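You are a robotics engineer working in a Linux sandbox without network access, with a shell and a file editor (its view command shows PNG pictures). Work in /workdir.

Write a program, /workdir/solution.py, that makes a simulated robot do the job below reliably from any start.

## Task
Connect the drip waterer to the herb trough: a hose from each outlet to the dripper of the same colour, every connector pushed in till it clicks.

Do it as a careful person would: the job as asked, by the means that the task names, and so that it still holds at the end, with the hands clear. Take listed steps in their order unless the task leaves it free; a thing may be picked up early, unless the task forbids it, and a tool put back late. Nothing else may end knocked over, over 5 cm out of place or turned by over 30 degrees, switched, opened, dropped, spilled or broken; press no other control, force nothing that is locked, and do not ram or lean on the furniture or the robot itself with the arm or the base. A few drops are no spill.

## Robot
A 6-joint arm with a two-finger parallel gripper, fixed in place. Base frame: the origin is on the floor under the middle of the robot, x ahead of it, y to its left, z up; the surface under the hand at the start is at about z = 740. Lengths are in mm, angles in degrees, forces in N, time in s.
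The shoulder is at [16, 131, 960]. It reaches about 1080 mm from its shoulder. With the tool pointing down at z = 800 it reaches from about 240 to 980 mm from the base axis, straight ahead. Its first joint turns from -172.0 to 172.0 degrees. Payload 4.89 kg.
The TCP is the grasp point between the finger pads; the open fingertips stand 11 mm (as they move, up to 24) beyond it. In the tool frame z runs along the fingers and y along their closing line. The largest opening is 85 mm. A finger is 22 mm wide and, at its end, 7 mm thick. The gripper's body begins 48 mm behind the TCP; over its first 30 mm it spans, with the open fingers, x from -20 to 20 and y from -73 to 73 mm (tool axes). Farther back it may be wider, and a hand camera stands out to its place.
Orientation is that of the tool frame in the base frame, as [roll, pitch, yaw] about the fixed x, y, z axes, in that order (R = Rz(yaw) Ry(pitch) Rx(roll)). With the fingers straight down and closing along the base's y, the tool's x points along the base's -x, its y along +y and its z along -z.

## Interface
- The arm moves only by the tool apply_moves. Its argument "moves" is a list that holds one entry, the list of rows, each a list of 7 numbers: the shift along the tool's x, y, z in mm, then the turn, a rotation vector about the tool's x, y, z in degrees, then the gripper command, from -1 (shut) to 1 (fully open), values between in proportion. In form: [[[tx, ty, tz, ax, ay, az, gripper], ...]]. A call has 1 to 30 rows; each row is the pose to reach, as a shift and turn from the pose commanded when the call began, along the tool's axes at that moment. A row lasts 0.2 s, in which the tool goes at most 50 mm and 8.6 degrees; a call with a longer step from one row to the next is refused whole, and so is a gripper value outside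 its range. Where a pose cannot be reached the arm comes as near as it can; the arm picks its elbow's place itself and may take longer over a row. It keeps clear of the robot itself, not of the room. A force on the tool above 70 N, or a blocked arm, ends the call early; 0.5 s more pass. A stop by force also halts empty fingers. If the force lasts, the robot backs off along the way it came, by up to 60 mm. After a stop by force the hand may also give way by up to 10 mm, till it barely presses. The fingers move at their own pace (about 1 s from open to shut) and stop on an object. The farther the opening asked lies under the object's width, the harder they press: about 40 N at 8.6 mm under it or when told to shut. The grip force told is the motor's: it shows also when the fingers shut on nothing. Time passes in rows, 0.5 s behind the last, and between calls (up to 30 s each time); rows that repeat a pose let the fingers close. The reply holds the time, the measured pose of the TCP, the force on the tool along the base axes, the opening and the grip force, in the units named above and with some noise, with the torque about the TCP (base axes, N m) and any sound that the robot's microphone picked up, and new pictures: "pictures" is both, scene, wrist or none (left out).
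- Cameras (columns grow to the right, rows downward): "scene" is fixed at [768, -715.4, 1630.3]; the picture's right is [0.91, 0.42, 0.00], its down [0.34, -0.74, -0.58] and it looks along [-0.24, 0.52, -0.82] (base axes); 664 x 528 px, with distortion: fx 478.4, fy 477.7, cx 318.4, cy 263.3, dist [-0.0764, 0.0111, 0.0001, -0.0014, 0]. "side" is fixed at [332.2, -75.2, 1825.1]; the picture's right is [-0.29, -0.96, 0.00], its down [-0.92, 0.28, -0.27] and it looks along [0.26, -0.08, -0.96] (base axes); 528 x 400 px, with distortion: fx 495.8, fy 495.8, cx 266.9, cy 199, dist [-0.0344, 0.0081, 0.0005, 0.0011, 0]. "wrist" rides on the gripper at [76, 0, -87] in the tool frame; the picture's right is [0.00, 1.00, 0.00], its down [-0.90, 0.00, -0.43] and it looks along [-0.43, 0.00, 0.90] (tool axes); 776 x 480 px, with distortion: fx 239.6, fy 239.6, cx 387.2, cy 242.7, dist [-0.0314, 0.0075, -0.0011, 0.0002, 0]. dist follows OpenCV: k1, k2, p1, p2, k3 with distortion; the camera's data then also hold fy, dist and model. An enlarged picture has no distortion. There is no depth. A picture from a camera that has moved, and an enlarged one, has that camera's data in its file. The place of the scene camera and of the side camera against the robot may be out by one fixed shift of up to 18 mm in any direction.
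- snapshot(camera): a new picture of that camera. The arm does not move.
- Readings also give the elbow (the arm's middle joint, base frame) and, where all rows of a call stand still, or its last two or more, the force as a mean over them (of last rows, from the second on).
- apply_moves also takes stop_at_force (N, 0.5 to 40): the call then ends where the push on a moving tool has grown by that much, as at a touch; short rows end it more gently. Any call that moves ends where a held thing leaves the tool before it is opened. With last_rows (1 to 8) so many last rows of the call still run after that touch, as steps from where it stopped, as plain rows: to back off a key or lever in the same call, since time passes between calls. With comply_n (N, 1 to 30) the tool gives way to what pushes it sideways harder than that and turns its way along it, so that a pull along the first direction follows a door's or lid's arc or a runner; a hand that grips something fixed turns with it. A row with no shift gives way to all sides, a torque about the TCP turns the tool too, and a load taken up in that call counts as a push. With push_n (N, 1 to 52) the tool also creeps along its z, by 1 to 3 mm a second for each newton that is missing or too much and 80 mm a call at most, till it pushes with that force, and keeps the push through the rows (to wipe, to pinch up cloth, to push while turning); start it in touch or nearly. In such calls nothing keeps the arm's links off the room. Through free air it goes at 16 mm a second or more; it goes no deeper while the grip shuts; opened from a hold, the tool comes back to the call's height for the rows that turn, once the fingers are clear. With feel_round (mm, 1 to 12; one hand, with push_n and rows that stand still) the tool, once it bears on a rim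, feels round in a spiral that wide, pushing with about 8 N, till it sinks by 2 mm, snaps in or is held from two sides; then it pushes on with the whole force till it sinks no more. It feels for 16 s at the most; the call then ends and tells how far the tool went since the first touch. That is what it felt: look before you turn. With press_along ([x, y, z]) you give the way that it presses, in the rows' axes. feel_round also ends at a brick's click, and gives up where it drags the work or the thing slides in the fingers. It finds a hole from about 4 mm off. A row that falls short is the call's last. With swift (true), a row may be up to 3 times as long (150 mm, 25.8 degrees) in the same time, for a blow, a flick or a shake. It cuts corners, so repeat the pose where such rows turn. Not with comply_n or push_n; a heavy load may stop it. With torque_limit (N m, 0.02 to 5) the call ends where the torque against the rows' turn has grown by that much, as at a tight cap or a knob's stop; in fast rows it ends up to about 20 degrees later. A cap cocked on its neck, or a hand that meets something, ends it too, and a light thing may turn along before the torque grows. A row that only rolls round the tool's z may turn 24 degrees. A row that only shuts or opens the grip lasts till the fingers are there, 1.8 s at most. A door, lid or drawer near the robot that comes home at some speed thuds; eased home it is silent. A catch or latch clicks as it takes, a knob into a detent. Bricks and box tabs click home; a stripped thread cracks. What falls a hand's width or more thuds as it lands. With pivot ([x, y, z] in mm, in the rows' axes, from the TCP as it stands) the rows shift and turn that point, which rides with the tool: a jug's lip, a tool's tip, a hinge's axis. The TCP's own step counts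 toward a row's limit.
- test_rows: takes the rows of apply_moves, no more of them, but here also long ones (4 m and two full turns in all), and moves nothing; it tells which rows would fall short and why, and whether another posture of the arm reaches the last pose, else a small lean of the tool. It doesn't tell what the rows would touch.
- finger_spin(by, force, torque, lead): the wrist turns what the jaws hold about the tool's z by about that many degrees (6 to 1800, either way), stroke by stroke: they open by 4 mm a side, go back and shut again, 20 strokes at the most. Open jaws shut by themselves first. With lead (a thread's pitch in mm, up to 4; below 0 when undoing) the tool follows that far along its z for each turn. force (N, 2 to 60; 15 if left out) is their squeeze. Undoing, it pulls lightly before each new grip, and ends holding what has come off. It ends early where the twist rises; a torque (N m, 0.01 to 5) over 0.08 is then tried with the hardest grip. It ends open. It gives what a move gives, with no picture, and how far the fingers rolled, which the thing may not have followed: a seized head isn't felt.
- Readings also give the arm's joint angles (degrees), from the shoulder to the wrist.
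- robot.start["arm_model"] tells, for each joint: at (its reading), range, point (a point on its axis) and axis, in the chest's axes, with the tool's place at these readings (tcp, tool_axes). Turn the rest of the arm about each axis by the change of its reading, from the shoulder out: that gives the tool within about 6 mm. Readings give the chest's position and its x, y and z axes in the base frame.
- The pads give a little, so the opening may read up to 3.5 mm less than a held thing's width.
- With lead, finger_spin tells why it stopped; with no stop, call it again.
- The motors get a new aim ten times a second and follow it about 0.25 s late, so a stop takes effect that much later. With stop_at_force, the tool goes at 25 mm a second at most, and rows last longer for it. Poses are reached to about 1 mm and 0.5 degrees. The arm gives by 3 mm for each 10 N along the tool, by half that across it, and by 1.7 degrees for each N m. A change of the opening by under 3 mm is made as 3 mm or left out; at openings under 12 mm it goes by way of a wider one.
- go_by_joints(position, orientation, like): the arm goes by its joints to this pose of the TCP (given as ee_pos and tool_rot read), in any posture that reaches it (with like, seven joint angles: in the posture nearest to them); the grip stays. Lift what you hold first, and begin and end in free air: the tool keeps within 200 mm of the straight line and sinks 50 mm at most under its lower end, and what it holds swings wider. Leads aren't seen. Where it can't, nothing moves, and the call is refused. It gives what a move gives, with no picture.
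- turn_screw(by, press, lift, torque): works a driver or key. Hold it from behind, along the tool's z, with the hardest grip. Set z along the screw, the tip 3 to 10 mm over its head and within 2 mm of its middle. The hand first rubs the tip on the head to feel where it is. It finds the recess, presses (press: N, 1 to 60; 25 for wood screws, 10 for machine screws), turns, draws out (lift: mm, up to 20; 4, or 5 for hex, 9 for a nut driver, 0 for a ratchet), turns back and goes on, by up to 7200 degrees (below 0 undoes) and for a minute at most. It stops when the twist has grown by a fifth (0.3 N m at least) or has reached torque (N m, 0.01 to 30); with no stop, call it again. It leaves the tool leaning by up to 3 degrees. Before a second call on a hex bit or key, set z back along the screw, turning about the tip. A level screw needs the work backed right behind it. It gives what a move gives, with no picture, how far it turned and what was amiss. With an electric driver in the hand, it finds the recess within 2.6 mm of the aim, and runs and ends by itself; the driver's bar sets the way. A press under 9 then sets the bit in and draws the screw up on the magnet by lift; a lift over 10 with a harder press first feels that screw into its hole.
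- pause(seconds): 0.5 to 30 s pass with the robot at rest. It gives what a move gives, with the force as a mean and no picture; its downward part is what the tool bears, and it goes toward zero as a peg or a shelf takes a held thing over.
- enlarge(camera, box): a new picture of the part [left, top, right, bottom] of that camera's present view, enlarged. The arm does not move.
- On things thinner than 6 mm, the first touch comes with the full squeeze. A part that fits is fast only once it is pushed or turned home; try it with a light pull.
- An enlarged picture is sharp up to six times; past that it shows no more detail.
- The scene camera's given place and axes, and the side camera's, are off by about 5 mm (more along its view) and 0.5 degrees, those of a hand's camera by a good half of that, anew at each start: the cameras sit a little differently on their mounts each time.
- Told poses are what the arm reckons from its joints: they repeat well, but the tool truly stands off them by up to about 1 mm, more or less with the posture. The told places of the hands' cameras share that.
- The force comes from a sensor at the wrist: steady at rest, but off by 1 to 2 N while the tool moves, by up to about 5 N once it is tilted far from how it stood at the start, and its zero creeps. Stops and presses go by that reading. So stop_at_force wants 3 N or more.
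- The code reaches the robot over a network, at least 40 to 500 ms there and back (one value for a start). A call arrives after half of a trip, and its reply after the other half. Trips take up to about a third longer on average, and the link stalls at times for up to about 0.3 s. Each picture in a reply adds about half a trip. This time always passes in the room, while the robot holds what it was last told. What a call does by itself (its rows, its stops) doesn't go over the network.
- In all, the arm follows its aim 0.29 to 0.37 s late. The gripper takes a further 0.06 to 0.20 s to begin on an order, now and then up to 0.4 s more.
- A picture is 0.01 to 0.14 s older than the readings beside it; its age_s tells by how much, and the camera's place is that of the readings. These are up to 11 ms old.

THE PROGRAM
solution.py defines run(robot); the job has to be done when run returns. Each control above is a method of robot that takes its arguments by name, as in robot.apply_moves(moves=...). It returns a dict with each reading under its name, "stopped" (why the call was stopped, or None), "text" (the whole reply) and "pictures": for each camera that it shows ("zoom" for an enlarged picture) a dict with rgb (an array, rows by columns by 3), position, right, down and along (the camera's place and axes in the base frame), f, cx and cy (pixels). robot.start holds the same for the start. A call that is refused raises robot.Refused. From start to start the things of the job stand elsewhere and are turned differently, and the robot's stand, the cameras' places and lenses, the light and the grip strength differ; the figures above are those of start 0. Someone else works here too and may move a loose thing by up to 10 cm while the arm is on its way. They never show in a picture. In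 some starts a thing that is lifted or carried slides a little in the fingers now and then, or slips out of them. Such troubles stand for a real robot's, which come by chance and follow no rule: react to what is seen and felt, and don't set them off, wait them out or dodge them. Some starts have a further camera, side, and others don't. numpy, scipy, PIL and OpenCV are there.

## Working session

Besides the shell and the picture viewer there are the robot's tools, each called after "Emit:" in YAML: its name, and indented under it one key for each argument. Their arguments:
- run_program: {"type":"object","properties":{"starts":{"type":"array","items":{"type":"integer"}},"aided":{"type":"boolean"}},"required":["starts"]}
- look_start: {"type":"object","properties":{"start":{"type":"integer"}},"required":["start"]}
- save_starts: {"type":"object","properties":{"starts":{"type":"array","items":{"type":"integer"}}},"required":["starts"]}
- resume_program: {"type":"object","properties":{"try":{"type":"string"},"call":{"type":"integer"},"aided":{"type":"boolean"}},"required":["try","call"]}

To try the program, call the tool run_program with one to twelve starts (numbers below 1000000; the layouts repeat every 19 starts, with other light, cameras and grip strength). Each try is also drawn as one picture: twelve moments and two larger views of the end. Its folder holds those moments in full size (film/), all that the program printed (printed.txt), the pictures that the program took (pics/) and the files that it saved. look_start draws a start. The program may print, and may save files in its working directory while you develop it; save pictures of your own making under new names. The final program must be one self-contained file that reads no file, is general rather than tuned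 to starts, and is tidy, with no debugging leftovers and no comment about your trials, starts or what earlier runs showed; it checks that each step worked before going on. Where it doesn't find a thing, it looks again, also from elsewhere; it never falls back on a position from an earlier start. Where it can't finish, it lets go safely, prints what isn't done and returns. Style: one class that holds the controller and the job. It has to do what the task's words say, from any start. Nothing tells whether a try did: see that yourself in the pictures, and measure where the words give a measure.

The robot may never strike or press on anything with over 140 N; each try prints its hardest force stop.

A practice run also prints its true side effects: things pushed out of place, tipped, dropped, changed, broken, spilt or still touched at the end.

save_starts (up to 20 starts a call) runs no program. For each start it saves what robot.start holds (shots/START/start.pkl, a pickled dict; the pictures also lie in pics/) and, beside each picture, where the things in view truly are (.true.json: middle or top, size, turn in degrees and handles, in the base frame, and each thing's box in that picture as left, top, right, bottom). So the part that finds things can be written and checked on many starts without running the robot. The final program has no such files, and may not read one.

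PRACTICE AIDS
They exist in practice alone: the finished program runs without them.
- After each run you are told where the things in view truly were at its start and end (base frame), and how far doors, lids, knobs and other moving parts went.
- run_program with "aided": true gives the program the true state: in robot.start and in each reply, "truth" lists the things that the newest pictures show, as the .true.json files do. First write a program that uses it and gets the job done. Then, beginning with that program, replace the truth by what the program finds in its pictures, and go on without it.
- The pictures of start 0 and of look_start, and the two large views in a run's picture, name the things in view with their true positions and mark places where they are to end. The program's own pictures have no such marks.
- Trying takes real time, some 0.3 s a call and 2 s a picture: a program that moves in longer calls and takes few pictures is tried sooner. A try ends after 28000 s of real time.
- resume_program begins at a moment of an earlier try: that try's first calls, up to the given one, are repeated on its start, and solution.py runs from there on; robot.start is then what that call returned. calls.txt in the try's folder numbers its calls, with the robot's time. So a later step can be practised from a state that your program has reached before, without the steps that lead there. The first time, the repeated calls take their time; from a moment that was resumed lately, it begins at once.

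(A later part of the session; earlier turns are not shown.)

```bash
cd /workdir; sed -n 480,940p dev/core.py
```

```text
        middle = self.sockets[row].mean(0)
        along = np.linalg.svd(self.sockets[row] - middle)[2][0]
        away = np.cross(along, UP)
        return middle, frame(UP, away * np.sign(away @ np.diff(self.sockets.mean(1), axis=0)[0]))

    def ranks(self):
        """Each socket's number in its row, from -2 to 2."""
        return np.argsort(np.argsort(self.sockets @ self.row_frame(OUTLETS)[1][:, 1])) - 2

    def clearance(self, points):
        """Distance of points from the board, the waterer, the trough, its plants, the sockets and their plugs."""
        gap = points[..., 2] - (self.top - OUTLET_HEIGHT)
        posts = [(s, SOCKET_RADIUS) for s in self.sockets.reshape(-1, 3)]
        posts += [(s + (BODY + BOOT) * UP, 7.5) for s in self.sockets[self.filled]]
        for row, (centre, half) in enumerate(CASES):
            middle, axes = self.row_frame(row)
            out = np.abs((points - middle) @ axes - centre) - half
            gap = np.minimum(gap, norm(np.maximum(out, 0), axis=-1) + np.minimum(out.max(-1), 0))
        posts += [(s + axes @ [PLANT_OFFSET, 0, PLANT_HEIGHT], PLANT_RADIUS) for s in self.sockets[DRIPPERS]]
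        for top, radius in posts:
            beside = np.hypot(points[..., 0] - top[0], points[..., 1] - top[1]) - radius
            above = points[..., 2] - top[2]
            past_rim = (beside > 0) & (above > 0)
            gap = np.minimum(gap, np.where(past_rim, np.hypot(beside, above), np.maximum(beside, above)))
        return gap

    def blocked(self, eyes, points):
        """Whether the waterer or the trough stands between eyes and points."""
        hidden = False
        for row, (centre, half) in enumerate(CASES):
            middle, axes = self.row_frame(row)
            eye, ray = (eyes - middle) @ axes - centre, (points - eyes) @ axes + 1e-9
            near, far = -eye / ray - half / np.abs(ray), -eye / ray + half / np.abs(ray)
            hidden |= near.max(-1) < np.minimum(far.min(-1), 0.97)
        return hidden

    def in_sight(self, view, points):
        """Which points a picture shows, not hidden by the fingers, the waterer or the trough."""
        x, y = np.moveaxis(project(view, points), -1, 0)
        rows, columns = view["rgb"].shape[:2]
        shown = (x > 1) & (x < columns - 2) & (y > 1) & (y < min(rows - 2, view["cy"] + 0.16 * view["f"]))
        return shown & ~self.blocked(view["position"], points)

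    # ---------------------------------------------------------------- pictures

    @staticmethod
    def view_of(picture, mount=np.zeros(6)):
        axes = np.column_stack([picture["right"], picture["down"], picture["along"]])
        return dict(picture, picture=picture, position=np.array(picture["position"]) + axes @ mount[:3],
                    axes=axes @ Rotation.from_rotvec(mount[3:], degrees=True).as_matrix())

    def prepare(self, view):
        """Adds the colour slopes, and the likeness of each pixel to a connector's body, its tip and a hose."""
        image = cv2.GaussianBlur((view["rgb"] / self.white).astype(np.float32), (0, 0), 0.8)
        red, green, blue = cv2.split(image)
        light = image.max(-1)
        chroma = (light - image.min(-1)) / (light + 0.03)
        sunk = 1 - light / (cv2.morphologyEx(light, cv2.MORPH_CLOSE, np.ones((15, 15))) + 0.01)
        grey = ramp(chroma, 0.36, 0.2) * ramp(light, 0.15, 0.25) * ramp(light, 0.98, 0.85)
        brass = ramp(blue / (red + 0.02), 0.42, 0.27) * ramp(np.abs(green / (red + 0.01) - 0.76), 0.26, 0.14)
        black = np.maximum(ramp(light + 0.25 * np.maximum(chroma - 0.25, 0), 0.3, 0.18),
                           ramp(sunk, 0.35, 0.6) * ramp(light, 0.45, 0.3))
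        view["looks"] = cv2.GaussianBlur(np.dstack([grey, brass, black]), (0, 0), 1.0)
        view["colour"] = image
        return view

    def enlarge(self, target, radius):
        """A wrist picture of the ball with this middle and radius."""
        position, turn = self.pose
        lens = dict(self.lens, position=position + turn @ self.lens["position"], axes=turn @ self.lens["axes"])
        size = np.array(lens["rgb"].shape[1::-1])
        half = np.minimum(size / size[1] * radius * lens["f"] / norm(target - lens["position"]), size / 2)
        middle = np.clip(project(lens, target), half, size - half)
        box = np.round(np.append(middle - half, middle + half)).astype(int).tolist()
        reply = self.robot.enlarge(camera="wrist", box=box)
        return self.prepare(self.view_of(reply["pictures"]["zoom"], self.mount))

    def eye_poses(self, eyes, target, headings):
        """Tool poses [eye, heading] in which the wrist camera faces a target, and which of them can be taken up."""
        turns = frame(target - eyes[..., None, :], swung(EAST, UP, headings)) @ frame(GAZE, EAST).T
        positions = eyes[..., None, :] - turns @ self.lens["position"]
        lowest = positions[..., 2] + (turns[..., 2, :] @ self.balls[:, :3].T - self.balls[:, 3]).min(-1)
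        tallest = self.top + (ARCH_HEIGHT if self.filled.any() else PLANT_HEIGHT)
        return positions, turns, self.reaches(positions, turns) & (lowest > tallest)

    def effort(self, positions, turns):
        q = self.joints(positions, turns)[0]
        return np.abs(q - np.delete(self.reply["joint angles"], 2)).sum(-1) + 0.3 * np.abs(q[..., 5])

    def look_from(self, eyes, target, headings=ROUNDS):
        """Brings the wrist camera to the handiest of these eyes, facing the target; gives its number, or None."""
        positions, turns, possible = self.eye_poses(np.reshape(eyes, (-1, 3)), target, headings)
        if not possible.any():
            return None
        best = np.unravel_index(np.where(possible, self.effort(positions, turns), np.inf).argmin(), possible.shape)
        self.travel(positions[best], turns[best])
        self.settle()
        return best[0]

    def viewpoints(self, target, count, slant):
        """Eyes within reach that see a place from well-spread sides, about this far off the vertical."""
        self.surveys += 1
        ways = swung(EAST, UP, 37 * self.surveys + np.arange(0, 360, 20))
        heights = np.outer(EYE_HEIGHT - np.arange(4) * 35, UP)
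        eyes = np.multiply.outer([5, 130, 200, 270, 340, 420], ways)[:, :, None] + heights
        eyes = np.append(target[:2], self.top) + eyes.reshape(-1, 3)
        eyes = eyes[self.eye_poses(eyes, target, ROUNDS)[2].any(1)]
        if len(eyes) < count:
            raise Trouble("a place could not be looked at")
        tilt, chosen = angle(eyes - target, UP), []
        cost = 0.3 * tilt + np.maximum(tilt - slant, 0) + 0.05 * np.abs(norm(eyes - target, axis=1) - 480)
        if self.sockets.any():
            cost += 60 * self.blocked(eyes, target)
        for _ in range(count):
            chosen.append(eyes[cost.argmin()])
            cost += 70 * np.exp(-(angle(eyes - target, chosen[-1] - target) / 30) ** 2)
        return chosen

    def survey(self, target, radii, slant=33, count=5):
        """Pictures of a place from several sides; one list of them for each radius."""
        eyes, views = self.viewpoints(target, count, slant), []
        while eyes:
            eyes.pop(self.look_from(eyes, target))
            views.append([self.enlarge(target, radius) for radius in radii])
        return [list(same) for same in zip(*views)]

    def agreed(self, views, points, value):
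        """The mean of value(view) over the pictures that show each point."""
        shown = np.array([self.in_sight(view, points) for view in views])
        return (shown * np.array([value(view) for view in views])).sum(0) / np.maximum(shown.sum(0), 2.5)

    # ---------------------------------------------------------------- finding things

    def spot_waterer(self, view):
        """(Sureness, middle) of the likeliest row of five differently coloured dots in a picture."""
        grain = 2.5
        image, points = top_view(view, np.array([100.0, 0, self.top]), 900, grain)
        ahead = angle(points - view["position"], view["axes"][:, 2]) < 63
        vivid = np.ptp(image, axis=-1) / (image.max(-1) + 15) * ahead
        score = ring_mean(vivid, 0, 11, grain) - ring_mean(vivid, 17, 24, grain)
        found = tuple(index[:80] for index in peaks(score, 9, 0.1))
        dots, weights, colours = points[found], score[found], ring_mean(image, 0, 9, grain)[found]
        colours = colours / colours.sum(1, keepdims=True)
        best = 0.0, None
        for a, b in itertools.combinations(dots, 2):
            if 110 < norm(a - b) < 220:
                gaps = cdist(np.linspace(a, b, 5), dots)
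                met = gaps.argmin(1)[gaps.min(1) < 7]
                sureness = weights[met].sum() * norm(colours[met] - colours[met].mean(0), axis=1).mean()
                if len(met) >= 4 and sureness > best[0]:
                    best = sureness, (a + b) / 2
        return best

    def likely_places(self):
        """Where the waterer seems to stand: first in the pictures of the start, then in new ones from round about."""
        pictures = self.robot.start["pictures"].values()
        for way in swung(EAST, UP, np.array([0, -50, 50, -100, 100, 0])):
            spots = [self.spot_waterer(self.view_of(picture)) for picture in pictures]
            yield from (middle for sureness, middle in sorted(spots, key=lambda spot: -spot[0]) if sureness > 0)
            self.look_from(450 * way + (self.top + EYE_HEIGHT) * UP, 600 * way + self.top * UP)
            pictures = [self.robot.snapshot(camera=camera)["pictures"][camera] for camera in ("wrist", "scene")]

    def name_sockets(self, view, middle):
        """Picks the two rows of sockets out of a picture from above and pairs them by colour."""
        image, points = top_view(view, middle, 300, 1.0)
        score, face = socket_score(image, 1.0)
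        found = tuple(index[:20] for index in peaks(score, 15, 0.15))
        places, colours = points[found], face[found] / face[found].sum(1, keepdims=True)
        rows = []
        for a, b in itertools.combinations(places, 2):
            gaps = cdist(np.linspace(a, b, 5), places)
            if gaps.min(1).max() < 5 and norm(a - b) > 100:
                rows.append((norm(a - b), gaps.argmin(1)))
        if len(rows) != 2:
            return False
        outlets, drippers = (row for _, row in sorted(rows, key=lambda row: row[0]))
        partner = optimize.linear_sum_assignment(cdist(colours[outlets], colours[drippers]))[1]
        self.sockets, self.colours = places[[outlets, drippers[partner]]], face[found][[outlets, drippers[partner]]]
        return True

    def measure_sockets(self, views, first=False):
        """Fits two even rows to the holes that are seen; the first time, their height and the camera's mounting too."""
        near = self.sockets.reshape(-1, 3)
        seen = [(view["picture"], i, project(view, hole), norm(hole - view["position"]) / view["f"])
                for view in views for i in np.flatnonzero(self.in_sight(view, near) & ~self.filled.ravel())
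                if (hole := find_hole(view, near[i], 12 if first else 6)) is not None]
        ranks = self.ranks()[..., None]
        pitches = (ranks * self.sockets).sum(1)[:, :2] / 10
        guess = np.concatenate([self.mount, self.sockets.mean(1).ravel(), pitches.ravel()])
        doubt = np.array([3] * 3 + [0.3] * 3 + [30] * 10 if first else [0.01] * 6 + [2, 2, 0.01] * 2 + [0.3] * 4)

        def places(x):
            return x[6:12].reshape(2, 1, 3) + ranks * np.pad(x[12:].reshape(2, 1, 2), ((0, 0), (0, 0), (0, 1)))

        def misfit(change):
            x = guess + change * doubt
            holes = places(x).reshape(-1, 3)
            gaps = [(project(self.view_of(picture, x[:6]), holes[i]) - pixel) * scale / 0.3
                    for picture, i, pixel, scale in seen]
            return np.concatenate(gaps + [change])

        x = guess + doubt * optimize.least_squares(misfit, np.zeros(len(guess)), loss="soft_l1").x
        self.mount, self.sockets = x[:6], places(x)
        self.top = self.sockets[OUTLETS, :, 2].mean()

    def track_row(self, views, row):
        """Follows the waterer or the trough by its coloured sockets; tells whether it has been moved."""
        middle, half, grain = self.sockets[row].mean(0), 300, 2.0
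        match = sum(tint_match(top_view(view, middle, half, grain)[0][:, :, None], self.colours[row]) for view in views)
        rings = cv2.split(ring_mean(match, 7, 12, grain) - ring_mean(match, 16, 22, grain))
        steps = np.arange(-130, 131, grain)
        shifts = lattice(steps, steps, [0]).reshape(-1, 1, 3)
        tries = middle + shifts + swung(self.sockets[row] - middle, UP, np.arange(-45, 46, 1.5)[:, None])[:, None]
        score = sum(sample(ring, ((tries[:, :, i] - middle)[..., 1::-1] + half) / grain)
                    for i, ring in enumerate(rings))
        moved = norm(tries - self.sockets[row], axis=-1).max(-1) > 5
        if score[moved].max() < 1.15 * score[~moved].max():
            return False
        self.sockets[row] = tries[moved][score[moved].argmax()]
        return True

    def bareness(self, view, row, colour):
        """How much of a socket's face shows close round its hole, where a plug would hide it."""
        ring = self.sockets[row, colour] + 5.8 * swung(EAST, UP, ROUNDS)
        pixels = sample(view["rgb"].astype(np.float32), project(view, ring))
        return (tint_match(pixels, self.colours[row, colour]) > 0.3).mean()

    def find_sockets(self):
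        """Finds the outlets and the drippers, then measures them from close by."""
        for place, (beyond, radius) in ((p, look) for p in self.likely_places() for look in ((70, 210), (0, 320))):
            middle = place + beyond * across(place - self.shoulder, UP)
            with contextlib.suppress(Trouble):
                (view,), = self.survey(middle, [radius], slant=0, count=1)
                if self.name_sockets(view, middle):
                    break
        else:
            raise Trouble("the waterer and the trough were not found")
        outlets, axes = self.row_frame(OUTLETS)
        lid = outlets + lattice([-25, 25], np.arange(-90, 91, 10), [-10]).reshape(-1, 3) @ axes.T
        self.white = np.median(sample(view["rgb"].astype(np.float32), project(view, lid)), axis=0)
        middle, views = self.sockets.mean((0, 1)), [view]
        for row, eye, heading in CLOSE_LOOKS:
            target = middle if row is None else self.sockets[row].mean(0)
            facing = yaw_between(EAST, axes[:, 0]) + heading + np.array([-15, 0, 15])
            if any(self.look_from(target + axes @ eye, target, headings) is not None for headings in (facing, ROUNDS)):
                views.append(self.enlarge(target, 150 if row is None else 100))
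        self.measure_sockets(views, first=True)

    def find_connectors(self, views, target, radius, least, apart):
        """The likeliest loose connectors round a place, as (likeness, share of edges met, connector)."""
        steps = np.arange(-radius, radius + 1, 4)
        heights = np.arange(self.top - OUTLET_HEIGHT - 13, max(self.top, target[2]) + 45, 4)
        points = lattice(target[0] + steps, target[1] + steps, heights).reshape(-1, 3)

        def body_by_hose(view):
            scale = view["f"] / norm(target - view["position"])
            body = cv2.GaussianBlur(view["looks"][..., GREY], (0, 0), 3 * scale)
            hose = ndimage.maximum_filter(view["looks"][..., BLACK], int(56 * scale))
            return sample(body * hose, project(view, points))

        score = self.agreed(views, points, body_by_hose)
        order = np.argsort(-score)[:2500]
        points = points[order[score[order] > 0.4]]
        points = points[self.clearance(points + 18 * UP * (points[:, 2:] < self.top - OUTLET_HEIGHT + 6)) > 2]
        if not len(points):
            return []
        count = np.arange(200)
        rise = np.linspace(-1, 0.35, len(count))[:, None]
        axes = swung(EAST, UP, 137.5 * count) * np.sqrt(1 - rise ** 2) + rise * UP
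        score = self.agreed(views, points[None], lambda view: likeness(view, points, axes[:, None]))
        found = []
        while score.max() > least and len(found) < 14:
            way, place = np.unravel_index(score.argmax(), score.shape)
            seeing = [view for view in views if self.in_sight(view, points[place])]
            connector, met = fit_connector(seeing, points[place], axes[way], FAR_EDGES, FAR_FIT)
            found.append((score.max(), met, connector))
            score[:, norm(points - points[place], axis=1) < apart] = 0
        return sorted(found, key=lambda find: -find[0] - find[1])

    def note_spares(self, place):
        """Adds the ends of the loose hoses round a place to the list."""
        wide, close = self.survey(place, [260, 130])
        plugs, half_done = self.sockets[self.filled] + BODY * UP, (self.filled.sum(0) == 1).any()
        for alike, met, connector in self.find_connectors(close, place, 130, 0.6, 20):
            known = np.concatenate([plugs, np.reshape([spare[0][0] for spare in self.spares], (-1, 3))])
            if alike + met < 1.25 or (norm(known - connector[0], axis=1) < 12).any():
                continue
            hose = self.trace_hose(wide, connector)
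            if len(hose) < 9 or any(cdist(hose[4:8], other[:16]).min(1).max() < 6 for _, other in self.spares):
                continue
            whole = abs(TRACE_STEP * len(hose) - HOSE_LENGTH) < 25 and (cdist(hose, plugs + BOOT * UP) > 12).all()
            if whole or (alike + met > 1.5 and not half_done):
                self.spares.append((connector, hose))

    def find_spares(self):
        """Looks for the loose hoses beside the waterer, then farther afield, till all are found."""
        middle, axes = self.row_frame(OUTLETS)
        wanted = (~self.filled.any(0)).sum()
        for count, (out, along) in enumerate(SEARCH):
            hoses = [hose for _, hose in self.spares]
            found = sum(not any(same_hose(hose, other) for other in hoses[:i]) for i, hose in enumerate(hoses))
            if len(hoses) >= 2 * wanted or (found >= wanted and count > 3):
                break
            with contextlib.suppress(Trouble):
                self.note_spares(middle + axes @ [out, along, 7 - OUTLET_HEIGHT])
        if not self.spares:
            raise Trouble("no loose hose was found")

    def find_free_end(self, colour):
        """The loose connector of a hose that has one end plugged in, and the hose from there on."""
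        plug, wide, tried = (self.sockets[self.filled[:, colour].argmax(), colour] + BODY * UP, -UP), [], []
        places, unlinked = [self.free_ends[colour]], []
        for radius in 48, 48, 48, 130, 130:
            if radius > 48:
                places = [self.sockets[:, colour].mean(0), self.free_ends[colour]]
            places = [place for place in places if all(r < radius or norm(place - p) > 0.6 * r for p, r in tried)]
            if not places:
                continue
            tried.append((places.pop(), radius))
            more, close = self.survey(tried[-1][0], [290, max(radius, 80)], slant=38)
            wide += more
            for alike, met, connector in self.find_connectors(close, *tried[-1], 0.45, radius / 7)[:radius // 12]:
                if met <= 0.6 or norm(self.sockets[self.filled] + BODY * UP - connector[0], axis=1).min() < 12:
                    continue
                if (hose := self.link(wide, connector, plug)) is not None:
                    return connector, hose
                if alike + met > 1.5 and all(norm(spare[0][0] - connector[0]) > 60 for spare in self.spares):
                    unlinked.append(connector)
            places += [self.trace_hose(views, plug)[-1] - 10 * UP for views in (more, wide)] + [self.hoses[colour][-1]]
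        if unlinked and len(self.spares) >= 2 * (~self.filled.any(0)).sum():  # it can belong to no other hose
            return unlinked[0], self.trace_hose(wide, unlinked[0])
        raise Trouble("the free end of a hose was not found")

    def inspect(self):
        """Sees where the sockets now stand, which plugs are still seated and how their hoses run."""
        for _ in range(3):
            wide, close = self.survey(self.sockets.mean((0, 1)) + 45 * UP, [300, 190])
            moved = [self.track_row(wide, row) for row in (OUTLETS, DRIPPERS)]
            self.measure_sockets(close)
            if not any(moved):
                break
        for row, colour in np.argwhere(self.filled):
            seeing = [view for view in wide + close if self.in_sight(view, self.sockets[row, colour])]
            bare = [self.bareness(view, row, colour) for view in seeing]
            self.filled[row, colour] = sum(bare) <= 0.6 * len(bare)
        self.hoses, self.joined = {}, np.zeros(5, bool)
        for colour in np.flatnonzero(self.filled.any(0)):
            plugs = [(socket + BODY * UP, -UP) for socket in self.sockets[self.filled[:, colour], colour]]
            hose = self.link(wide, *plugs) if len(plugs) == 2 else None
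            self.joined[colour] = hose is not None
            if hose is None:
                hose = np.concatenate([self.trace_hose(wide, plug) for plug in plugs])
            self.hoses[colour] = hose

    def trace_hose(self, views, connector):
        """Points along the hose that leaves a connector, as far as the pictures agree on it."""
        step, (middle, axis) = TRACE_STEP, connector
        paths, ways, scores = (middle - BOOT * axis)[None, None], -axis[None], np.zeros(1)
        bends = np.radians([0] + [7] * 6 + [15] * 8 + [27] * 10)
        round_ = np.concatenate([np.linspace(0, 360, n, endpoint=False) for n in (1, 6, 8, 10)])
        best = -np.inf, paths[0]
        for _ in range(int(HOSE_LENGTH * 1.08 / step)):
            sideways = swung(across(np.array([0.6, 0.5, 0.62]), ways)[:, None], ways[:, None], round_)
            ways = (np.cos(bends)[:, None] * ways[:, None] + np.sin(bends)[:, None] * sideways).reshape(-1, 3)
            parent = np.repeat(np.arange(len(paths)), len(bends))
            points = paths[parent, -1] + step * ways
            black = self.agreed(views, points, lambda view: sample(view["looks"], project(view, points))[:, BLACK])
            scores = (scores[:, None] - 1.5 * bends ** 2).ravel() + black ** 2 - 0.3
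            order = np.argsort(-scores)
            distinct = np.unique(np.round(np.hstack([points / 2.5, ways * 3]))[order], axis=0, return_index=True)[1]
            keep = order[np.sort(distinct)[:150]]
            paths, ways, scores = np.concatenate([paths[parent[keep]], points[keep, None]], 1), ways[keep], scores[keep]
            if scores[0] > best[0]:
                best = scores[0], paths[0]
        return best[1]

    def link(self, views, first, last):
        """The hose between two connectors, if the traces from both meet where they add up to its length; else None."""
        one, other = self.trace_hose(views, first), self.trace_hose(views, last)
        lengths = TRACE_STEP * np.add.outer(np.arange(len(one)), np.arange(len(other)))
        gaps = cdist(one, other) + np.maximum(np.abs(lengths - HOSE_LENGTH) - 12, 0)
        i, j = np.unravel_index(gaps.argmin(), gaps.shape)
        return np.concatenate([one[:i], other[j::-1]]) if gaps.min() < 9 else None

    def fit_held(self, view, held):
        """Finds the connector between the fingers, where it may have slid or tilted; gives it in the tool frame."""
        (position, turn), sideways = self.pose, self.pose[1][:, 1]
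        middle, axis = position + turn @ (held[0] * [1, 0, 1]), turn @ unit(held[1] * [1, 0, 1])
        edges = np.array(HELD_EDGES)
        edges[-1, :, 1] *= np.sign((middle + TIP * axis - view["position"]) @ axis)
        scale = view["f"] / norm(middle - view["position"])
        image = cv2.GaussianBlur(view["colour"], (0, 0), 0.3 * scale)
        along, deep, tilt, aside = np.arange(-9, 9.1, 0.5), np.arange(-8, 8.1, 2), np.arange(-24, 25, 3), [-0.7, 0, 0.7]
        tries = lattice(along, deep, tilt, aside).reshape(-1, 4)
        middles = middle + tries[:, [0, 1, 3]] @ [axis, np.cross(sideways, axis), sideways]
        axes = swung(axis, sideways, tries[:, 2])

        def strength(image, middle, axis):
            contrast = edge_contrast(image, outline(view, middle, axis, edges), np.zeros(1))[0]
            return (contrast / (contrast + FAINT["colour"])).mean((-1, -2))

        score, fits = strength(image, middles, axes) - 0.02 * norm(tries / [9, 9, 24, 9], axis=1), []
        for _ in range(8):
            best = score.argmax()
            fits.append(fit_connector([view], middles[best], axes[best], edges, HELD_FIT))
            score[np.abs((tries - tries[best]) / [1.2, 3, 4, 9]).max(1) < 1] = 0
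        (middle, axis), met = max(fits, key=lambda fit: strength(view["colour"], *fit[0]))
        return ((middle - position) @ turn, axis @ turn), met

    # ---------------------------------------------------------------- planning

    def others(self, colour):
        """The plugged hoses of the other colours."""
        return [hose for other, hose in self.hoses.items() if other != colour]

    def around(self, colour, hose, at=0):
        """The hoses that the hand has to mind when it takes a hose at one of its points."""
        loose = [np.vstack([connector[0], other]) for connector, other in self.spares if not same_hose(other, hose)]
        return self.others(colour) + loose + [hose[np.abs(np.arange(len(hose)) - at) > 5]]

    def room(self, positions, turns, hoses):
        """For tool poses: the arm's distance from rigid things (NaN if out of reach) and from these hoses."""
        reached = self.reaches(positions, turns)
        rigid, soft = np.full(reached.shape, np.nan), np.full(reached.shape, 99.0)
        positions, turns = positions[reached], np.broadcast_to(turns, reached.shape + (3, 3))[reached]
        hand = positions[:, None] + self.balls[:, :3] @ turns.swapaxes(1, 2)
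        points = np.concatenate([hand, self.joints(positions, turns)[1]], 1)
        radii = np.append(self.balls[:, 3], [55, 62, 68, 55, 55])
        gaps = points[..., 2] - self.top - PLANT_HEIGHT - 5
        low = gaps - radii < 10
        gaps[low] = self.clearance(points[low])
        rigid[reached] = (gaps - radii).min(1)
        if hoses:
            tree = cKDTree(np.concatenate(hoses)[::2])
            soft[reached] = np.minimum((tree.query(points, distance_upper_bound=70)[0] - radii).min(1), 99)
        return rigid, soft

    def pose_costs(self, positions, turns, hoses, margin=8):
        """What it costs to pass through tool poses: much if the hand presses into a hose, which may then trap it."""
        rigid, soft = self.room(positions, turns, hoses)
        cost = np.maximum(margin - rigid, 0) + 0.3 * np.clip(12 - soft, 0, 25) + 0.7 * np.clip(-2 - soft, 0, 15)
        return np.where(rigid <= 0.5, np.inf, cost)

    def way_costs(self, positions, turns, hoses):
        """What it costs to reach and leave tool poses, for each length of backing off along the fingers."""
        def leg(back, up, margin=8):
            cost = self.pose_costs(positions - back * turns[..., 2] + up * UP, turns, hoses, margin)
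            return np.where(np.isnan(cost), 2 if up > 60 else np.inf, cost)

        shared = leg(0, 0, margin=3)
        positions = np.where(np.isfinite(shared)[..., None], positions, np.nan)
        shared = shared + sum(leg(back, up) for back, up in ((20, 0), (45, 0), (70, 0), (0, 45), (0, 100), (0, 160)))
        return np.array([shared + 0.01 * back + sum(leg(part, 0) for part in range(back, 70, -50))
                         + sum(leg(back, up) for up in range(50, 250 - back, 60)) for back in BACK_OFFS])

    def backed_off(self, pose, hoses):
        """The pose drawn back along the fingers to where the hand is free to rise."""
        back = BACK_OFFS[self.way_costs(pose[0][None], pose[1][None], hoses).argmin()]
        return pose[0] - back * pose[1][:, 2], pose[1]

    def grips(self, connector, hoses):
```

```bash
cd /workdir; sed -n 940,1406p dev/core.py
```

```text
    def grips(self, connector, hoses):
        """Places, turns and costs [lean, way round] of the tool poses that hold a connector as deep as can be.

        Where a hose lies close beside it, the finger on that side goes down midway between the two.
        """
        sunk = max(self.top - OUTLET_HEIGHT + 6 - connector[0][2], 0) * UP  # it may lie off the board, on the table
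        middle, axis = connector[0] + sunk, connector[1]
        headings = swung(across(-UP + 1e-3 * EAST, axis), axis, ROUNDS)
        depths = np.arange(-6, 7, 0.5)[:, None, None]
        positions, turns = grip_pose(middle, axis, headings, LEANS[:, None], depths)
        ends = lattice([-PAD_HALF, PAD_HALF], [-OPENING / 2 - 7, -7, 7, OPENING / 2 + 7], [FINGER_END]).reshape(-1, 3)
        gap = self.clearance(positions[..., None, :] + ends @ turns.swapaxes(-1, -2)).min(-1)
        bite = depths + PAD_HALF * np.cos(np.radians(LEANS))[:, None]
        cost = np.maximum(3 - gap, 0) + 0.5 * np.abs(depths - DEPTH) + 3 * np.maximum(6.5 - bite, 0)
        cost[(gap < 0.8) | (bite < 3.8)] = np.inf
        positions = np.take_along_axis(positions, cost.argmin(0)[None, :, :, None], 0)[0]
        x, y, z = np.moveaxis((np.concatenate(hoses + [np.zeros((1, 3))]) - connector[0]) @ turns[0], -1, 0)
        gaps = np.array([np.where((np.hypot(x, z) < 28) & (side * y > 8), side * y, 99).min(1) for side in (-1, 1)])
        positions = positions + ([1, -1] @ np.clip((OPENING + 7 - gaps) / 2, 0, 10))[:, None] * turns[..., 1]
        cost = (cost.min(0) + self.way_costs(positions, turns, hoses).min(0) + 0.3 * np.abs(LEANS - 35)[:, None]
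                + 50 * ramp(gaps.min(0), 21, 16))
        for position, turn in self.failed:
            apart = norm(positions - position, axis=-1) / 40 + norm(turns - turn, axis=(2, 3)) / 0.8
            cost += 20 * np.exp(-apart ** 2)
        return positions - sunk, turns, cost

    def best_pair(self, grips, seats, extra):
        """(Cost, grip pose, pose at the socket) of the best two poses of the same lean, and the latter's way round."""
        first, last = (self.joints(*poses[:2])[0] for poses in (grips, seats))
        moved = np.nan_to_num(np.abs(first[:, :, None] - last[:, None]))
        cost = (grips[2][:, :, None] + seats[2][:, None] + extra
                + 0.015 * moved.sum(-1) + np.maximum(moved[..., 5] - 170, 0))
        lean, grip, seat = np.unravel_index(cost.argmin(), cost.shape)
        poses = (grips[0][lean, grip], grips[1][lean, grip]), (seats[0][lean, seat], seats[1][lean, seat])
        return (cost.min(), *poses), seat

    def landing(self, socket, flop, heading):
        """(Cost, place, detour) of the best landing for the free end of a hose that flops over from a socket."""
        places = socket + (DETOURS[:, None] / 2 + LANDINGS) @ [flop, heading]
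        places[..., 2] = self.top - OUTLET_HEIGHT + TIP
        axis = unit(-UP - 0.25 * flop)
        headings = across(swung(flop, UP, np.arange(60, 301, 15)), axis)
        poses = grip_pose(places[:, :, None, None], axis, headings, np.array([[30], [35], [42]]), 0.0)
        rigid, soft = self.room(*poses, list(self.hoses.values()))
        middle, axes = self.row_frame(OUTLETS)
        cost = 100 / (1 + 2 * ((rigid > 1.5) & (soft > 0)).sum((2, 3))) + np.maximum((middle - places) @ axes[:, 0], 0)
        course = np.linspace(socket, places.mean(1), 9)[4:, :, None, :2]
        over_sockets = ramp(norm(course - self.sockets[..., :2].reshape(-1, 2), axis=-1).min((0, 2)), 32, 20)
        cost = cost.mean(1) + 0.5 * norm(DETOURS, axis=1) + 40 * over_sockets
        return cost.min(), places[cost.argmin()].mean(0), DETOURS[cost.argmin()] @ [flop, heading]

    def crossing(self, points):
        """How near points come to lying under or over a plugged hose, from 0 to 1."""
        if not self.hoses:
            return np.zeros(points.shape[:-1])
        return ramp(cKDTree(np.concatenate(list(self.hoses.values()))[:, :2]).query(points[..., :2])[0], 45, 10)

    def scarce(self, colour, place):
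        """Whether the loose hoses on a place's side of the waterer are all needed by other colours."""
        middle, axes = self.row_frame(OUTLETS)
        places = np.array([place] + [connector[0] for connector, _ in self.spares])
        side, *sides = np.sign((places - middle) @ axes[:, 1])
        wanted = np.sign(self.ranks().sum(0))[~self.filled.any(0) & (np.arange(5) != colour)]
        return sides.count(side) <= 2 * (wanted == side).sum()

    def raised(self, connector, hose):
        """Whether a loose hose lies on top of something."""
        return max(connector[0][2], hose[:, 2].max()) > self.top - OUTLET_HEIGHT + 30

    def in_the_way(self, hose):
        """Whether a loose hose lies where others are to run."""
        return cdist(hose[:, :2], np.linspace(*self.sockets[..., :2], 6).reshape(-1, 2)).min() < 45

    def plan_first(self, colour, ends):
        """For each loose end, the best way to plug it in so that the hose's other end lands where it can be taken."""
        arches, plans = list(self.hoses.values()), [[] for _ in ends]
        grips = [self.grips(connector, self.around(colour, hose)) for connector, hose in ends]
        for row, socket in enumerate(self.sockets[:, colour]):
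            seats = self.grips((socket + BODY * UP, -UP), arches)
            for side in 1, -1:
                landings = [self.landing(socket, side * turn[:, 1], across(turn[:, 2], UP))
                            if cost < np.inf else (cost, socket, UP)
                            for turn, cost in zip(seats[1][0], seats[2].min(0))]
                awkward, places, detours = map(np.array, zip(*landings))
                for (connector, hose), grip, options in zip(ends, grips, plans):
                    twist = np.abs(carry_yaws(connector, grip, seats))
                    curl = side * grip[1][0, :, :, 1] @ (hose.mean(0) - connector[0])
                    jostles = any(norm(other[0] - hose[-1]) < 50 and not same_hose(its, hose)
                                  for other, its in self.spares)
                    cost = (awkward + 90 * self.crossing(np.linspace(hose[-1], places, 20)).max(0) + 12 * jostles
                            + 70 * self.scarce(colour, connector[0]) + 120 * self.raised(connector, hose)
                            + np.where(curl >= 0, 0, np.inf)[:, None] + 0.03 * twist + 0.2 * np.maximum(twist - 100, 0)
                            + np.interp(norm(connector[0] - socket), [25, 35, 635], [-300, 0, 40]))
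                    pair, way = self.best_pair(grip, seats, cost)
                    options.append(Plan(*pair, row, connector, hose, places[way], detours[way]))
        return [min(options, key=lambda plan: plan.cost) for options in plans]

    def plan_second(self, colour, ends):
        """For each place of a hose's free end, the best way to plug it in without winding the hose round the hand."""
        row, others, plans = self.filled[:, colour].argmin(), self.others(colour), []
        plugged, socket = self.sockets[[1 - row, row], colour]
        seats = self.grips((socket + BODY * UP, -UP), others)
        for connector, hose in ends:
            grips = self.grips(connector, self.around(colour, hose))
            twist, towards = carry_yaws(connector, grips, seats), plugged - connector[0]
            before = yaw_between(-grips[1][..., 2], towards)[..., None] % 360
            after = before + yaw_between(towards, plugged - socket) - twist
            wound = sum(np.maximum(np.abs(bearing - 180) - 120, 0) for bearing in (before, after))
            cost = (0.03 * np.abs(after - before) + 0.05 * np.abs(after - 180) + 0.3 * wound
                    + 0.5 * np.maximum(LEANS - 35, 0)[:, None, None] + 65 * ramp(angle(connector[1], -UP), 55, 75))
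            plans.append(Plan(*self.best_pair(grips, seats, cost)[0], row, connector, hose))
        return plans

    def better_places(self, colour, connector, hose):
        """A loose end as it would be on the free places beside the waterer: standing if its hose is plugged in."""
        middle, axes = self.row_frame(OUTLETS)
        boots, options = self.sockets[self.filled[:, colour], colour] + (BODY + BOOT) * UP, []
        taken = np.concatenate(self.around(colour, hose)[:-1] + [np.zeros((1, 3))])
        lying = across(connector[1] - 0.3 * abs(connector[1][2]) * axes[:, 0], UP)
        other_end = np.copysign(40, np.cross(UP, lying) @ (hose[-1] - hose[0])) * np.cross(UP, lying) - BOOT * lying
        for place in middle + PARKING @ axes.T - OUTLET_HEIGHT * UP:
            if len(boots):
                moved = place + TIP * UP, -UP
                shape = u_shape(moved, boots[0])
                effort = np.interp(norm((place - boots[0])[:2]), [140, 240], [0, 20], right=np.inf)
            else:
                moved = place + 7 * UP, lying
                shape = u_shape(moved, moved[0] + other_end)
                unfit = (self.clearance(shape + 20 * UP) < 5) | ((shape - middle) @ axes[:, 0] < -70)
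                effort = (unfit | (cdist(shape, taken).min(1) < 15)).sum() * (0.2 + 0.6 * self.raised(connector, hose))
            change = norm(moved[0] - connector[0]) + angle(moved[1], connector[1])
            free = self.clearance(place + 50 * UP) > 30 and cdist([place[:2]], taken[:, :2]).min() > 35
            if free and change > 40 and effort < np.inf:
                options.append((effort + 0.1 * change, (moved, shape)))
        return sorted(options, key=lambda option: option[0])[:6]

    def plan_laying(self, colour, end, moved):
        """(Cost, point of the hose, grip pose, last pose) of the best hold for taking a loose end to a new place."""
        plans, others = [], self.others(colour)
        for at, sign in itertools.product(range(0, min(len(end[1]) - 2, 31), 6), (1, -1)):
            (middle, axis), (place, way) = piece(*end, at), piece(*moved, at)
            if at and any(cdist([middle], hose).min() < 12 for hose in others):
                continue
            positions, turns, costs = self.grips((middle, sign * axis), self.around(colour, end[1], at))
            change = Rotation.align_vectors([way], [axis])[0].as_matrix()
            goals = np.where(np.isfinite(costs)[..., None], place + (positions - middle) @ change.T, np.nan)
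            for short in 2, 35:  # the hand may have to let go a little above the place
                total = (costs + self.way_costs(goals + (short + 8) * UP, change @ turns, others).min(0)
                         + 0.5 * (at + short) + 0.1 * angle(axis, way))
                best = np.unravel_index(total.argmin(), total.shape)
                grip, goal = (positions[best], turns[best]), (goals[best] + short * UP, change @ turns[best])
                plans.append((total[best], at, grip, goal))
        return min(plans, key=lambda plan: plan[0])

    def carry_way(self, start, goal, held):
        """The way that takes a held connector straight to a goal, yawing the short way round if the joints allow."""
        pitch = Rotation.align_vectors([goal[1] @ held[1]], [start[1] @ held[1]])[0].as_rotvec()
        yaw = Rotation.from_matrix(goal[1] @ (Rotation.from_rotvec(pitch).as_matrix() @ start[1]).T).as_rotvec()[2]
        first, last = (position + turn @ held[0] for position, turn in (start, goal))
        for yaw in yaw, yaw - np.copysign(2 * np.pi, yaw):
            def way(share):
                change = Rotation.from_rotvec(share * yaw * UP) * Rotation.from_rotvec(share * pitch)
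                turns = change.as_matrix() @ start[1]
                return first + share * (last - first) - turns @ held[0], turns
            poses = way(np.linspace(0, 1, 60)[:, None])
            if self.reaches(*poses).all() and np.abs(np.diff(self.joints(*poses)[0], axis=0)).max() < 30:
                return way
        return None

    # ---------------------------------------------------------------- handling a connector

    def holding(self):
        return self.opening == 0 and 10.5 < self.reply["width"] < 17

    def approach(self, grip, hoses):
        """Brings the open fingers to just before a grip pose."""
        before, near = self.backed_off(grip, hoses), grip[0] - BACK_OFFS[0] * grip[1][:, 2]
        self.opening = OPENING
        if not (self.travel(*self.highest(*before)) and self.descend(*before)
                and self.go(near, step=5, stop_at_force=9)):
            raise Trouble("the hand met something on its way to a hose", grip)
        self.settle()

    def pinch(self, grip):
        """Goes on to a grip pose and shuts the fingers."""
        self.go(*grip, step=5, rest=1, stop_at_force=7)
        if norm(self.aim[0] - grip[0]) > 7:
            raise Trouble("the fingers met something beside a hose", grip)
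        self.set_opening(0)
        self.trail = [self.aim]

    def take(self, connector, grip, hoses):
        """Grips a connector, if it still is where it was seen; gives it in the tool frame."""
        self.approach(grip, hoses)
        shift = refit_connector(self.enlarge(connector[0], 45), *connector)
        if shift is None:
            raise Trouble("a connector is not to be seen where it was", grip)
        if norm(shift) > 9:
            raise Trouble("a connector is no longer where it was seen")
        self.pinch((grip[0] + shift, grip[1]))
        if not self.holding():
            raise Trouble("the fingers missed a connector", grip)
        return self.check_hold(((connector[0] + shift - self.pose[0]) @ self.pose[1], connector[1] @ self.pose[1]))

    def draw_clear(self, held):
        """Draws a held connector away from any wall beside it, whose rim might catch it on its way up."""
        position, turn = self.aim
        steps = np.multiply.outer([0, 12, 24, 36], swung(EAST, UP, ROUNDS)).reshape(-1, 3)
        points = position + (held[0] + np.outer([TIP, 0, -BOOT], held[1])) @ turn.T + 25 * UP
        tight = np.maximum(8 - self.clearance(points + steps[:, None]).min(1), 0)
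        rigid = np.nan_to_num(self.room(position + steps + 8 * UP, turn, [])[0], nan=-99)
        step = steps[(tight + np.maximum(3 - rigid, 0) + 0.1 * norm(steps, axis=1)).argmin()]
        if step.any():
            self.go(position + step + 4 * UP, step=3, stop_at_force=6)

    def lay_aside(self, colour, end, moved, at, grip, goal):
        """Takes a loose end to a new place by its connector or its hose, lifting it no more than is needed."""
        self.approach(grip, self.around(colour, end[1], at))
        self.pinch(grip)
        if self.reply["width"] < 2:
            raise Trouble("the fingers missed a hose", grip)
        if not at:
            self.draw_clear(((end[0][0] - grip[0]) @ grip[1], end[0][1] @ grip[1]))
        positions, turns = straight(grip, goal)(np.linspace(0, 1, 12)[:, None])
        levels = max(grip[0][2], goal[0][2]) + np.array([12, 50, 90, 130, 190])[:, None, None]
        positions, slack = positions * [1, 1, 0] + levels * UP, BOOT + TRACE_STEP * at
        trailing = np.linspace(end[0][0], moved[0][0], 12)
        trailing = trailing + np.maximum(levels - slack - TIP - trailing[:, 2:], 12) * UP
        costs = self.pose_costs(positions, turns, self.others(colour)) + 0.004 * levels[..., 0]
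        costs += np.clip(10 - self.clearance(trailing), 0, 20)
        for socket in self.sockets[self.filled[:, colour], colour]:
            costs += np.maximum(norm(positions - socket, axis=-1) + slack - HOSE_LENGTH, 0)
        way = positions[np.nan_to_num(costs, nan=99, posinf=99).sum(1).argmin()]
        if self.go(np.append(self.aim[0][:2], way[0, 2]), step=5, stop_at_force=6):
            self.go(way[-1], goal[1], step=5, stop_at_force=6)
        self.go(np.append(self.aim[0][:2], goal[0][2]), step=4, stop_at_force=4)
        self.let_go(self.others(colour))
        self.free_ends[colour] = moved[0][0]

    def check_hold(self, held):
        """Sees how the connector sits in the fingers."""
        if not self.holding():
            raise Trouble("a connector slipped out of the fingers")
        seen, met = self.fit_held(self.enlarge(self.pose[0] + self.pose[1] @ (held[0] + 1.5 * held[1]), 31), held)
        held = held[0] * [1, 0, 1], unit(held[1] * [1, 0, 1])
        slid = norm(seen[0] - held[0] + TIP * (seen[1] - held[1]))
        return seen if met > min(0.5 + 0.02 * slid, 0.76) else held

    def check_room(self, position, turn):
        if not self.room(position[None], turn, [])[0] > -6:
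            raise Trouble("a connector has turned too far in the fingers", self.trail[0])

    def plan_carry(self, held, goal, hoses, tether, hang):
        """Two ways, up and across, that bring a held connector over a goal.

        The hose's other end is either plugged in at `tether` or dangles at `hang` in the tool frame.
        """
        position, turn = self.aim
        upright = Rotation.align_vectors([goal[1] @ held[1]], [turn @ held[1]])[0].as_matrix() @ turn
        first, last = position + turn @ held[0], goal[0] + goal[1] @ held[0]
        tree = cKDTree(np.concatenate(hoses + [np.zeros((1, 3))]))
        plans, share = [], np.linspace(0, 1, 30)[:, None]
        levels = np.arange(max(first[2] + LIFT, last[2]), self.top + 420, 25)
        for level, tipped in itertools.product(levels, (upright, turn)):
            start = np.append(first[:2], level) - tipped @ held[0], tipped
            end = goal[0] + (level - last[2]) * UP, goal[1]
            ways = (straight((position + LIFT * UP, turn), start),
                    self.carry_way(start, end, held) or self.sweep(start, end, min(start[0][2], end[0][2])))
            positions, turns = (np.concatenate(both) for both in zip(ways[0](share[::3]), ways[1](share)))
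            rigid, soft = self.room(positions, turns, hoses)
            tips, boots = (positions + turns @ (held[0] + along * held[1]) for along in (TIP, -BOOT))
            rigid = np.nan_to_num(np.minimum(rigid, self.clearance(tips) - 3), nan=-30)
            soft = np.minimum(soft, tree.query(tips)[0] - 8)[10:]
            cost = 10 * np.maximum(8 - rigid, 0).max() + 0.2 * np.clip(12 - soft, 0, 25).sum() + 0.03 * level
            if tether is not None:
                cost += 0.5 * max(norm(boots - tether, axis=1).max() - 0.72 * HOSE_LENGTH, 0)
            if hang is not None:
                dangling = (positions + turns @ hang)[10:] - TIP * UP
                cost += np.maximum(20 - self.clearance(dangling), 0).clip(0, 30).max() + 8 * (tipped is turn)
                cost += 40 * (self.crossing(dangling) * (dangling[:, 2] < self.top + ARCH_HEIGHT)).max()
            plans.append((cost, ways))
        return min(plans, key=lambda plan: plan[0])[1]

    def carry(self, held, goals, hoses, tether=None, hang=None):
        """Lifts a held connector over what is in the way and lowers it to one goal after the other."""
        up, over = self.plan_carry(held, goals[0], hoses, tether, hang)
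        rows = paced(straight(self.aim, up(0)), 12) + paced(up, 15, 5) + paced(over, 20, 4)
        self.trail += rows + [pose for leg in zip([rows[-1], *goals], goals) for pose in paced(straight(*leg), 12)]
        guard = {"stop_at_force": 6} if self.filled.any() else {}
        if not (self.follow(rows, **guard) and all(self.descend(*goal) for goal in goals)):
            raise Trouble("a connector was lost or stopped on its way", self.trail[0])
        self.settle()

    def press(self, force, floor):
        """Pushes down in short steps till a click is heard, the force is reached or the tool is down at a height."""
        clicks = self.clicks
        while self.clicks == clicks and self.force[2] < force and min(self.pose[0][2], self.aim[0][2] + 15) > floor:
            if not self.go(self.aim[0] - 2.2 * UP, rest=2) or not self.holding():
                raise Trouble("a connector slipped while it was pushed")
        return self.clicks > clicks

    def insert(self, held, heading, socket):
        """Feels for the hole round the place where it was seen, then pushes the connector in till it clicks."""
        sideways, sunk = np.cross(UP, heading), 0
        for pecks in PECKS[:1], PECKS[:7], PECKS[7:]:
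            held = self.check_hold(held)
            self.check_room(*holding_pose(held, heading, socket - BODY * UP))
            for ahead, aside in pecks:
                position, turn = holding_pose(held, heading, socket + ahead * heading + aside * sideways)
                self.go(position + 2 * UP, turn, step=8, rest=2)
                zero = self.force[2]
                if self.press(zero + 8, position[2] - 9):
                    return
                entered = position[2] - self.pose[0][2] > 3
                if entered and self.force[2] > zero + 4 and self.push_home(zero, position[2] - 15, heading):
                    return
                self.go(position + 2 * UP, step=8)
                if entered:
                    sunk += 1
                    break
            self.go(*holding_pose(held, heading, socket + HOVER * UP), step=8)
            self.settle()
            if sunk > 1:
                break
        raise Trouble("a connector did not click in", self.aim)

    def push_home(self, zero, floor, heading):
        """Pushes an entered connector on; if it binds, leans on it a little from either side."""
        entered = self.aim[0]
        for ahead in 2, -2, 0:
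            if self.press(zero + 29, floor):
                return True
            self.go(entered + ahead * heading, step=3, rest=2)
        return False

    def let_go(self, hoses):
        """Opens the fingers and draws the hand back and up, out from under any hose that catches it."""
        self.go(*self.pose, rest=1)
        self.set_opening(OPENING)
        self.go(*self.backed_off(self.aim, hoses), step=3, stop_at_force=4)
        for swing in 0, 70, -70, 130, -130, 180:
            if not self.reply["stopped"]:
                self.go(*self.highest(*self.aim), step=4, stop_at_force=4)
            if not self.reply["stopped"]:
                break
            if self.room(self.aim[0][None] - 25 * UP, self.aim[1][None], [])[0] > 5:
                self.go(self.aim[0] - 25 * UP, step=5, stop_at_force=4)
            self.go(self.aim[0] + 60 * swung(across(-self.aim[1][:, 2], UP), UP, swing), step=3, stop_at_force=4)

    def recover(self):
        """Takes what the hand holds back the way it came, sets it down and gets the hand clear."""
        if self.opening == 0 and self.reply["width"] > 3:
            apart = [norm(position - self.aim[0]) + 100 * norm(turn - self.aim[1]) for position, turn in self.trail]
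            back = self.trail[max(np.argmin(apart) - 1, 0)::-1]
            if not self.follow(paced(straight(self.aim, back[0]), 8) + back, stop_at_force=10):
                self.go(np.append(self.aim[0][:2], self.top - OUTLET_HEIGHT), step=2, stop_at_force=4)
        if self.aim[0][2] < self.top + CLEAR_HEIGHT - 60 or self.opening == 0:
            self.let_go(list(self.hoses.values()))

    # ---------------------------------------------------------------- the job

    def order(self):
        """The colours: first any in the middle of both rows, which needs room, then on from the trough's nearer end."""
        ranks = self.ranks()
        at_an_end = np.abs(ranks).max(0) == 2
        return np.lexsort((ranks[DRIPPERS] * (-1 if ranks[DRIPPERS, ~at_an_end].sum() > 0 else 1), at_an_end))

    def colour_name(self, colour):
        hue = 360 * colorsys.rgb_to_hsv(*self.colours[OUTLETS, colour] / self.white)[0]
        return min(HUES, key=lambda name: abs((HUES[name] - hue + 180) % 360 - 180))

    def plug(self, colour, plan):
        """Takes a connector, brings it to its socket and clicks it in."""
        others, socket, heading = self.others(colour), self.sockets[plan.row, colour], across(plan.seat[1][:, 2], UP)
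        held = self.take(plan.connector, plan.grip, self.around(colour, plan.hose))
        hover, turn = holding_pose(held, heading, socket + HOVER * UP)
        self.check_room(hover, turn)
        self.draw_clear(held)
        if plan.landing is None:
            self.carry(held, [(hover, turn)], others, tether=self.sockets[1 - plan.row, colour] + (BODY + BOOT) * UP)
        else:
            hang = held[0] + ((plan.landing - plan.detour / 2 - socket) * [1, 1, 0] - HANG * UP) @ turn
            goals = hover + TOUCH_DOWN * UP + plan.detour, hover + TOUCH_DOWN * UP, hover
            self.carry(held, [(goal, turn) for goal in goals], others, hang=hang)
        view = self.enlarge(socket, 30)
        if angle(view["position"] - socket, UP) < 72 and self.bareness(view, plan.row, colour) < 0.25:
            raise Trouble("a socket is covered or no longer where it was seen", plan.seat)
        self.insert(held, heading, socket)
        self.filled[plan.row, colour], self.layings = True, 0
        self.let_go(others)

    def choose(self, colour, ends, planner):
        """The best plan for any of these loose ends; where that is awkward, an end is laid elsewhere instead."""
        best = min(planner(colour, ends), key=lambda plan: plan.cost)
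        if best.cost > AWKWARD:
            moves = [(effort, end, moved) for end in ends for effort, moved in self.better_places(colour, *end)]
            plans = planner(colour, [moved for _, _, moved in moves])
            costs = [plan.cost + move[0] + 10 + 20 * self.layings for plan, move in zip(plans, moves)]
            least, laying = best.cost, None
            for i in np.argsort(costs)[:4]:
                if costs[i] < least:
                    cost, *hold = self.plan_laying(colour, *moves[i][1:])
                    if costs[i] + 0.5 * cost < least:
                        least, laying = costs[i] + 0.5 * cost, (*moves[i][1:], *hold)
            if laying:
                self.layings += 1
                self.lay_aside(colour, *laying)
                raise Trouble("a loose end had to be laid in a better place", laying[3])
        if best.cost == np.inf:
            raise Trouble("no loose end lies where it can be taken")
        return best

    def plug_first_end(self, colour):
        if not self.spares:
            self.find_spares()
        strays = [spare for spare in self.spares if self.in_the_way(spare[1])]
        plan = self.choose(colour, strays if strays and self.layings < 4 else self.spares, self.plan_first)
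        self.plug(colour, plan)
        self.spares = [spare for spare in self.spares if not same_hose(spare[1], plan.hose)]
        self.hoses[colour], self.free_ends[colour] = plan.landing[None], plan.landing

    def plug_second_end(self, colour):
        connector, hose = self.find_free_end(colour)
        self.hoses[colour], self.free_ends[colour] = hose, connector[0]
        self.plug(colour, self.choose(colour, [(connector, hose)], self.plan_second))
        self.inspect()

    def connect_all(self):
        """Works through the colours; one that keeps failing is left till the others are done."""
        order, failures = self.order(), np.zeros(5, int)
        while left := [colour for colour in order if not self.filled[:, colour].all() and failures[colour] < TRIES]:
            colour = min(left, key=lambda colour: failures[colour] >= PATIENCE)
            try:
                (self.plug_second_end if self.filled[:, colour].any() else self.plug_first_end)(colour)
            except Trouble as trouble:
                print(f"{self.colour_name(colour).capitalize()} hose: {trouble}; looking again.")
                failures[colour] += 1
                self.failed += trouble.poses
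                self.recover()
                if not self.filled[:, colour].any():
                    self.spares = []
                self.inspect()

    def report(self):
        if not self.sockets.any():
            print("Not done: no hose is connected.")
            return
        for colour in range(5):
            name = self.colour_name(colour)
            for row in np.flatnonzero(~self.filled[:, colour]):
                print(f"Not done: the {name} {('outlet', 'dripper')[row]} has no hose.")
            if self.filled[:, colour].all():
                doubt = "" if self.joined[colour] else ", but was not seen all along"
                print(f"The {name} hose has clicked in at both ends{doubt}.")

    def run(self):
        try:
            self.find_sockets()
            self.connect_all()
        except (Trouble, self.robot.Refused) as trouble:
            print(f"Stopping: {trouble}.")
            self.recover()
        self.report()


def run(robot):
    HoseJob(robot).run()
```

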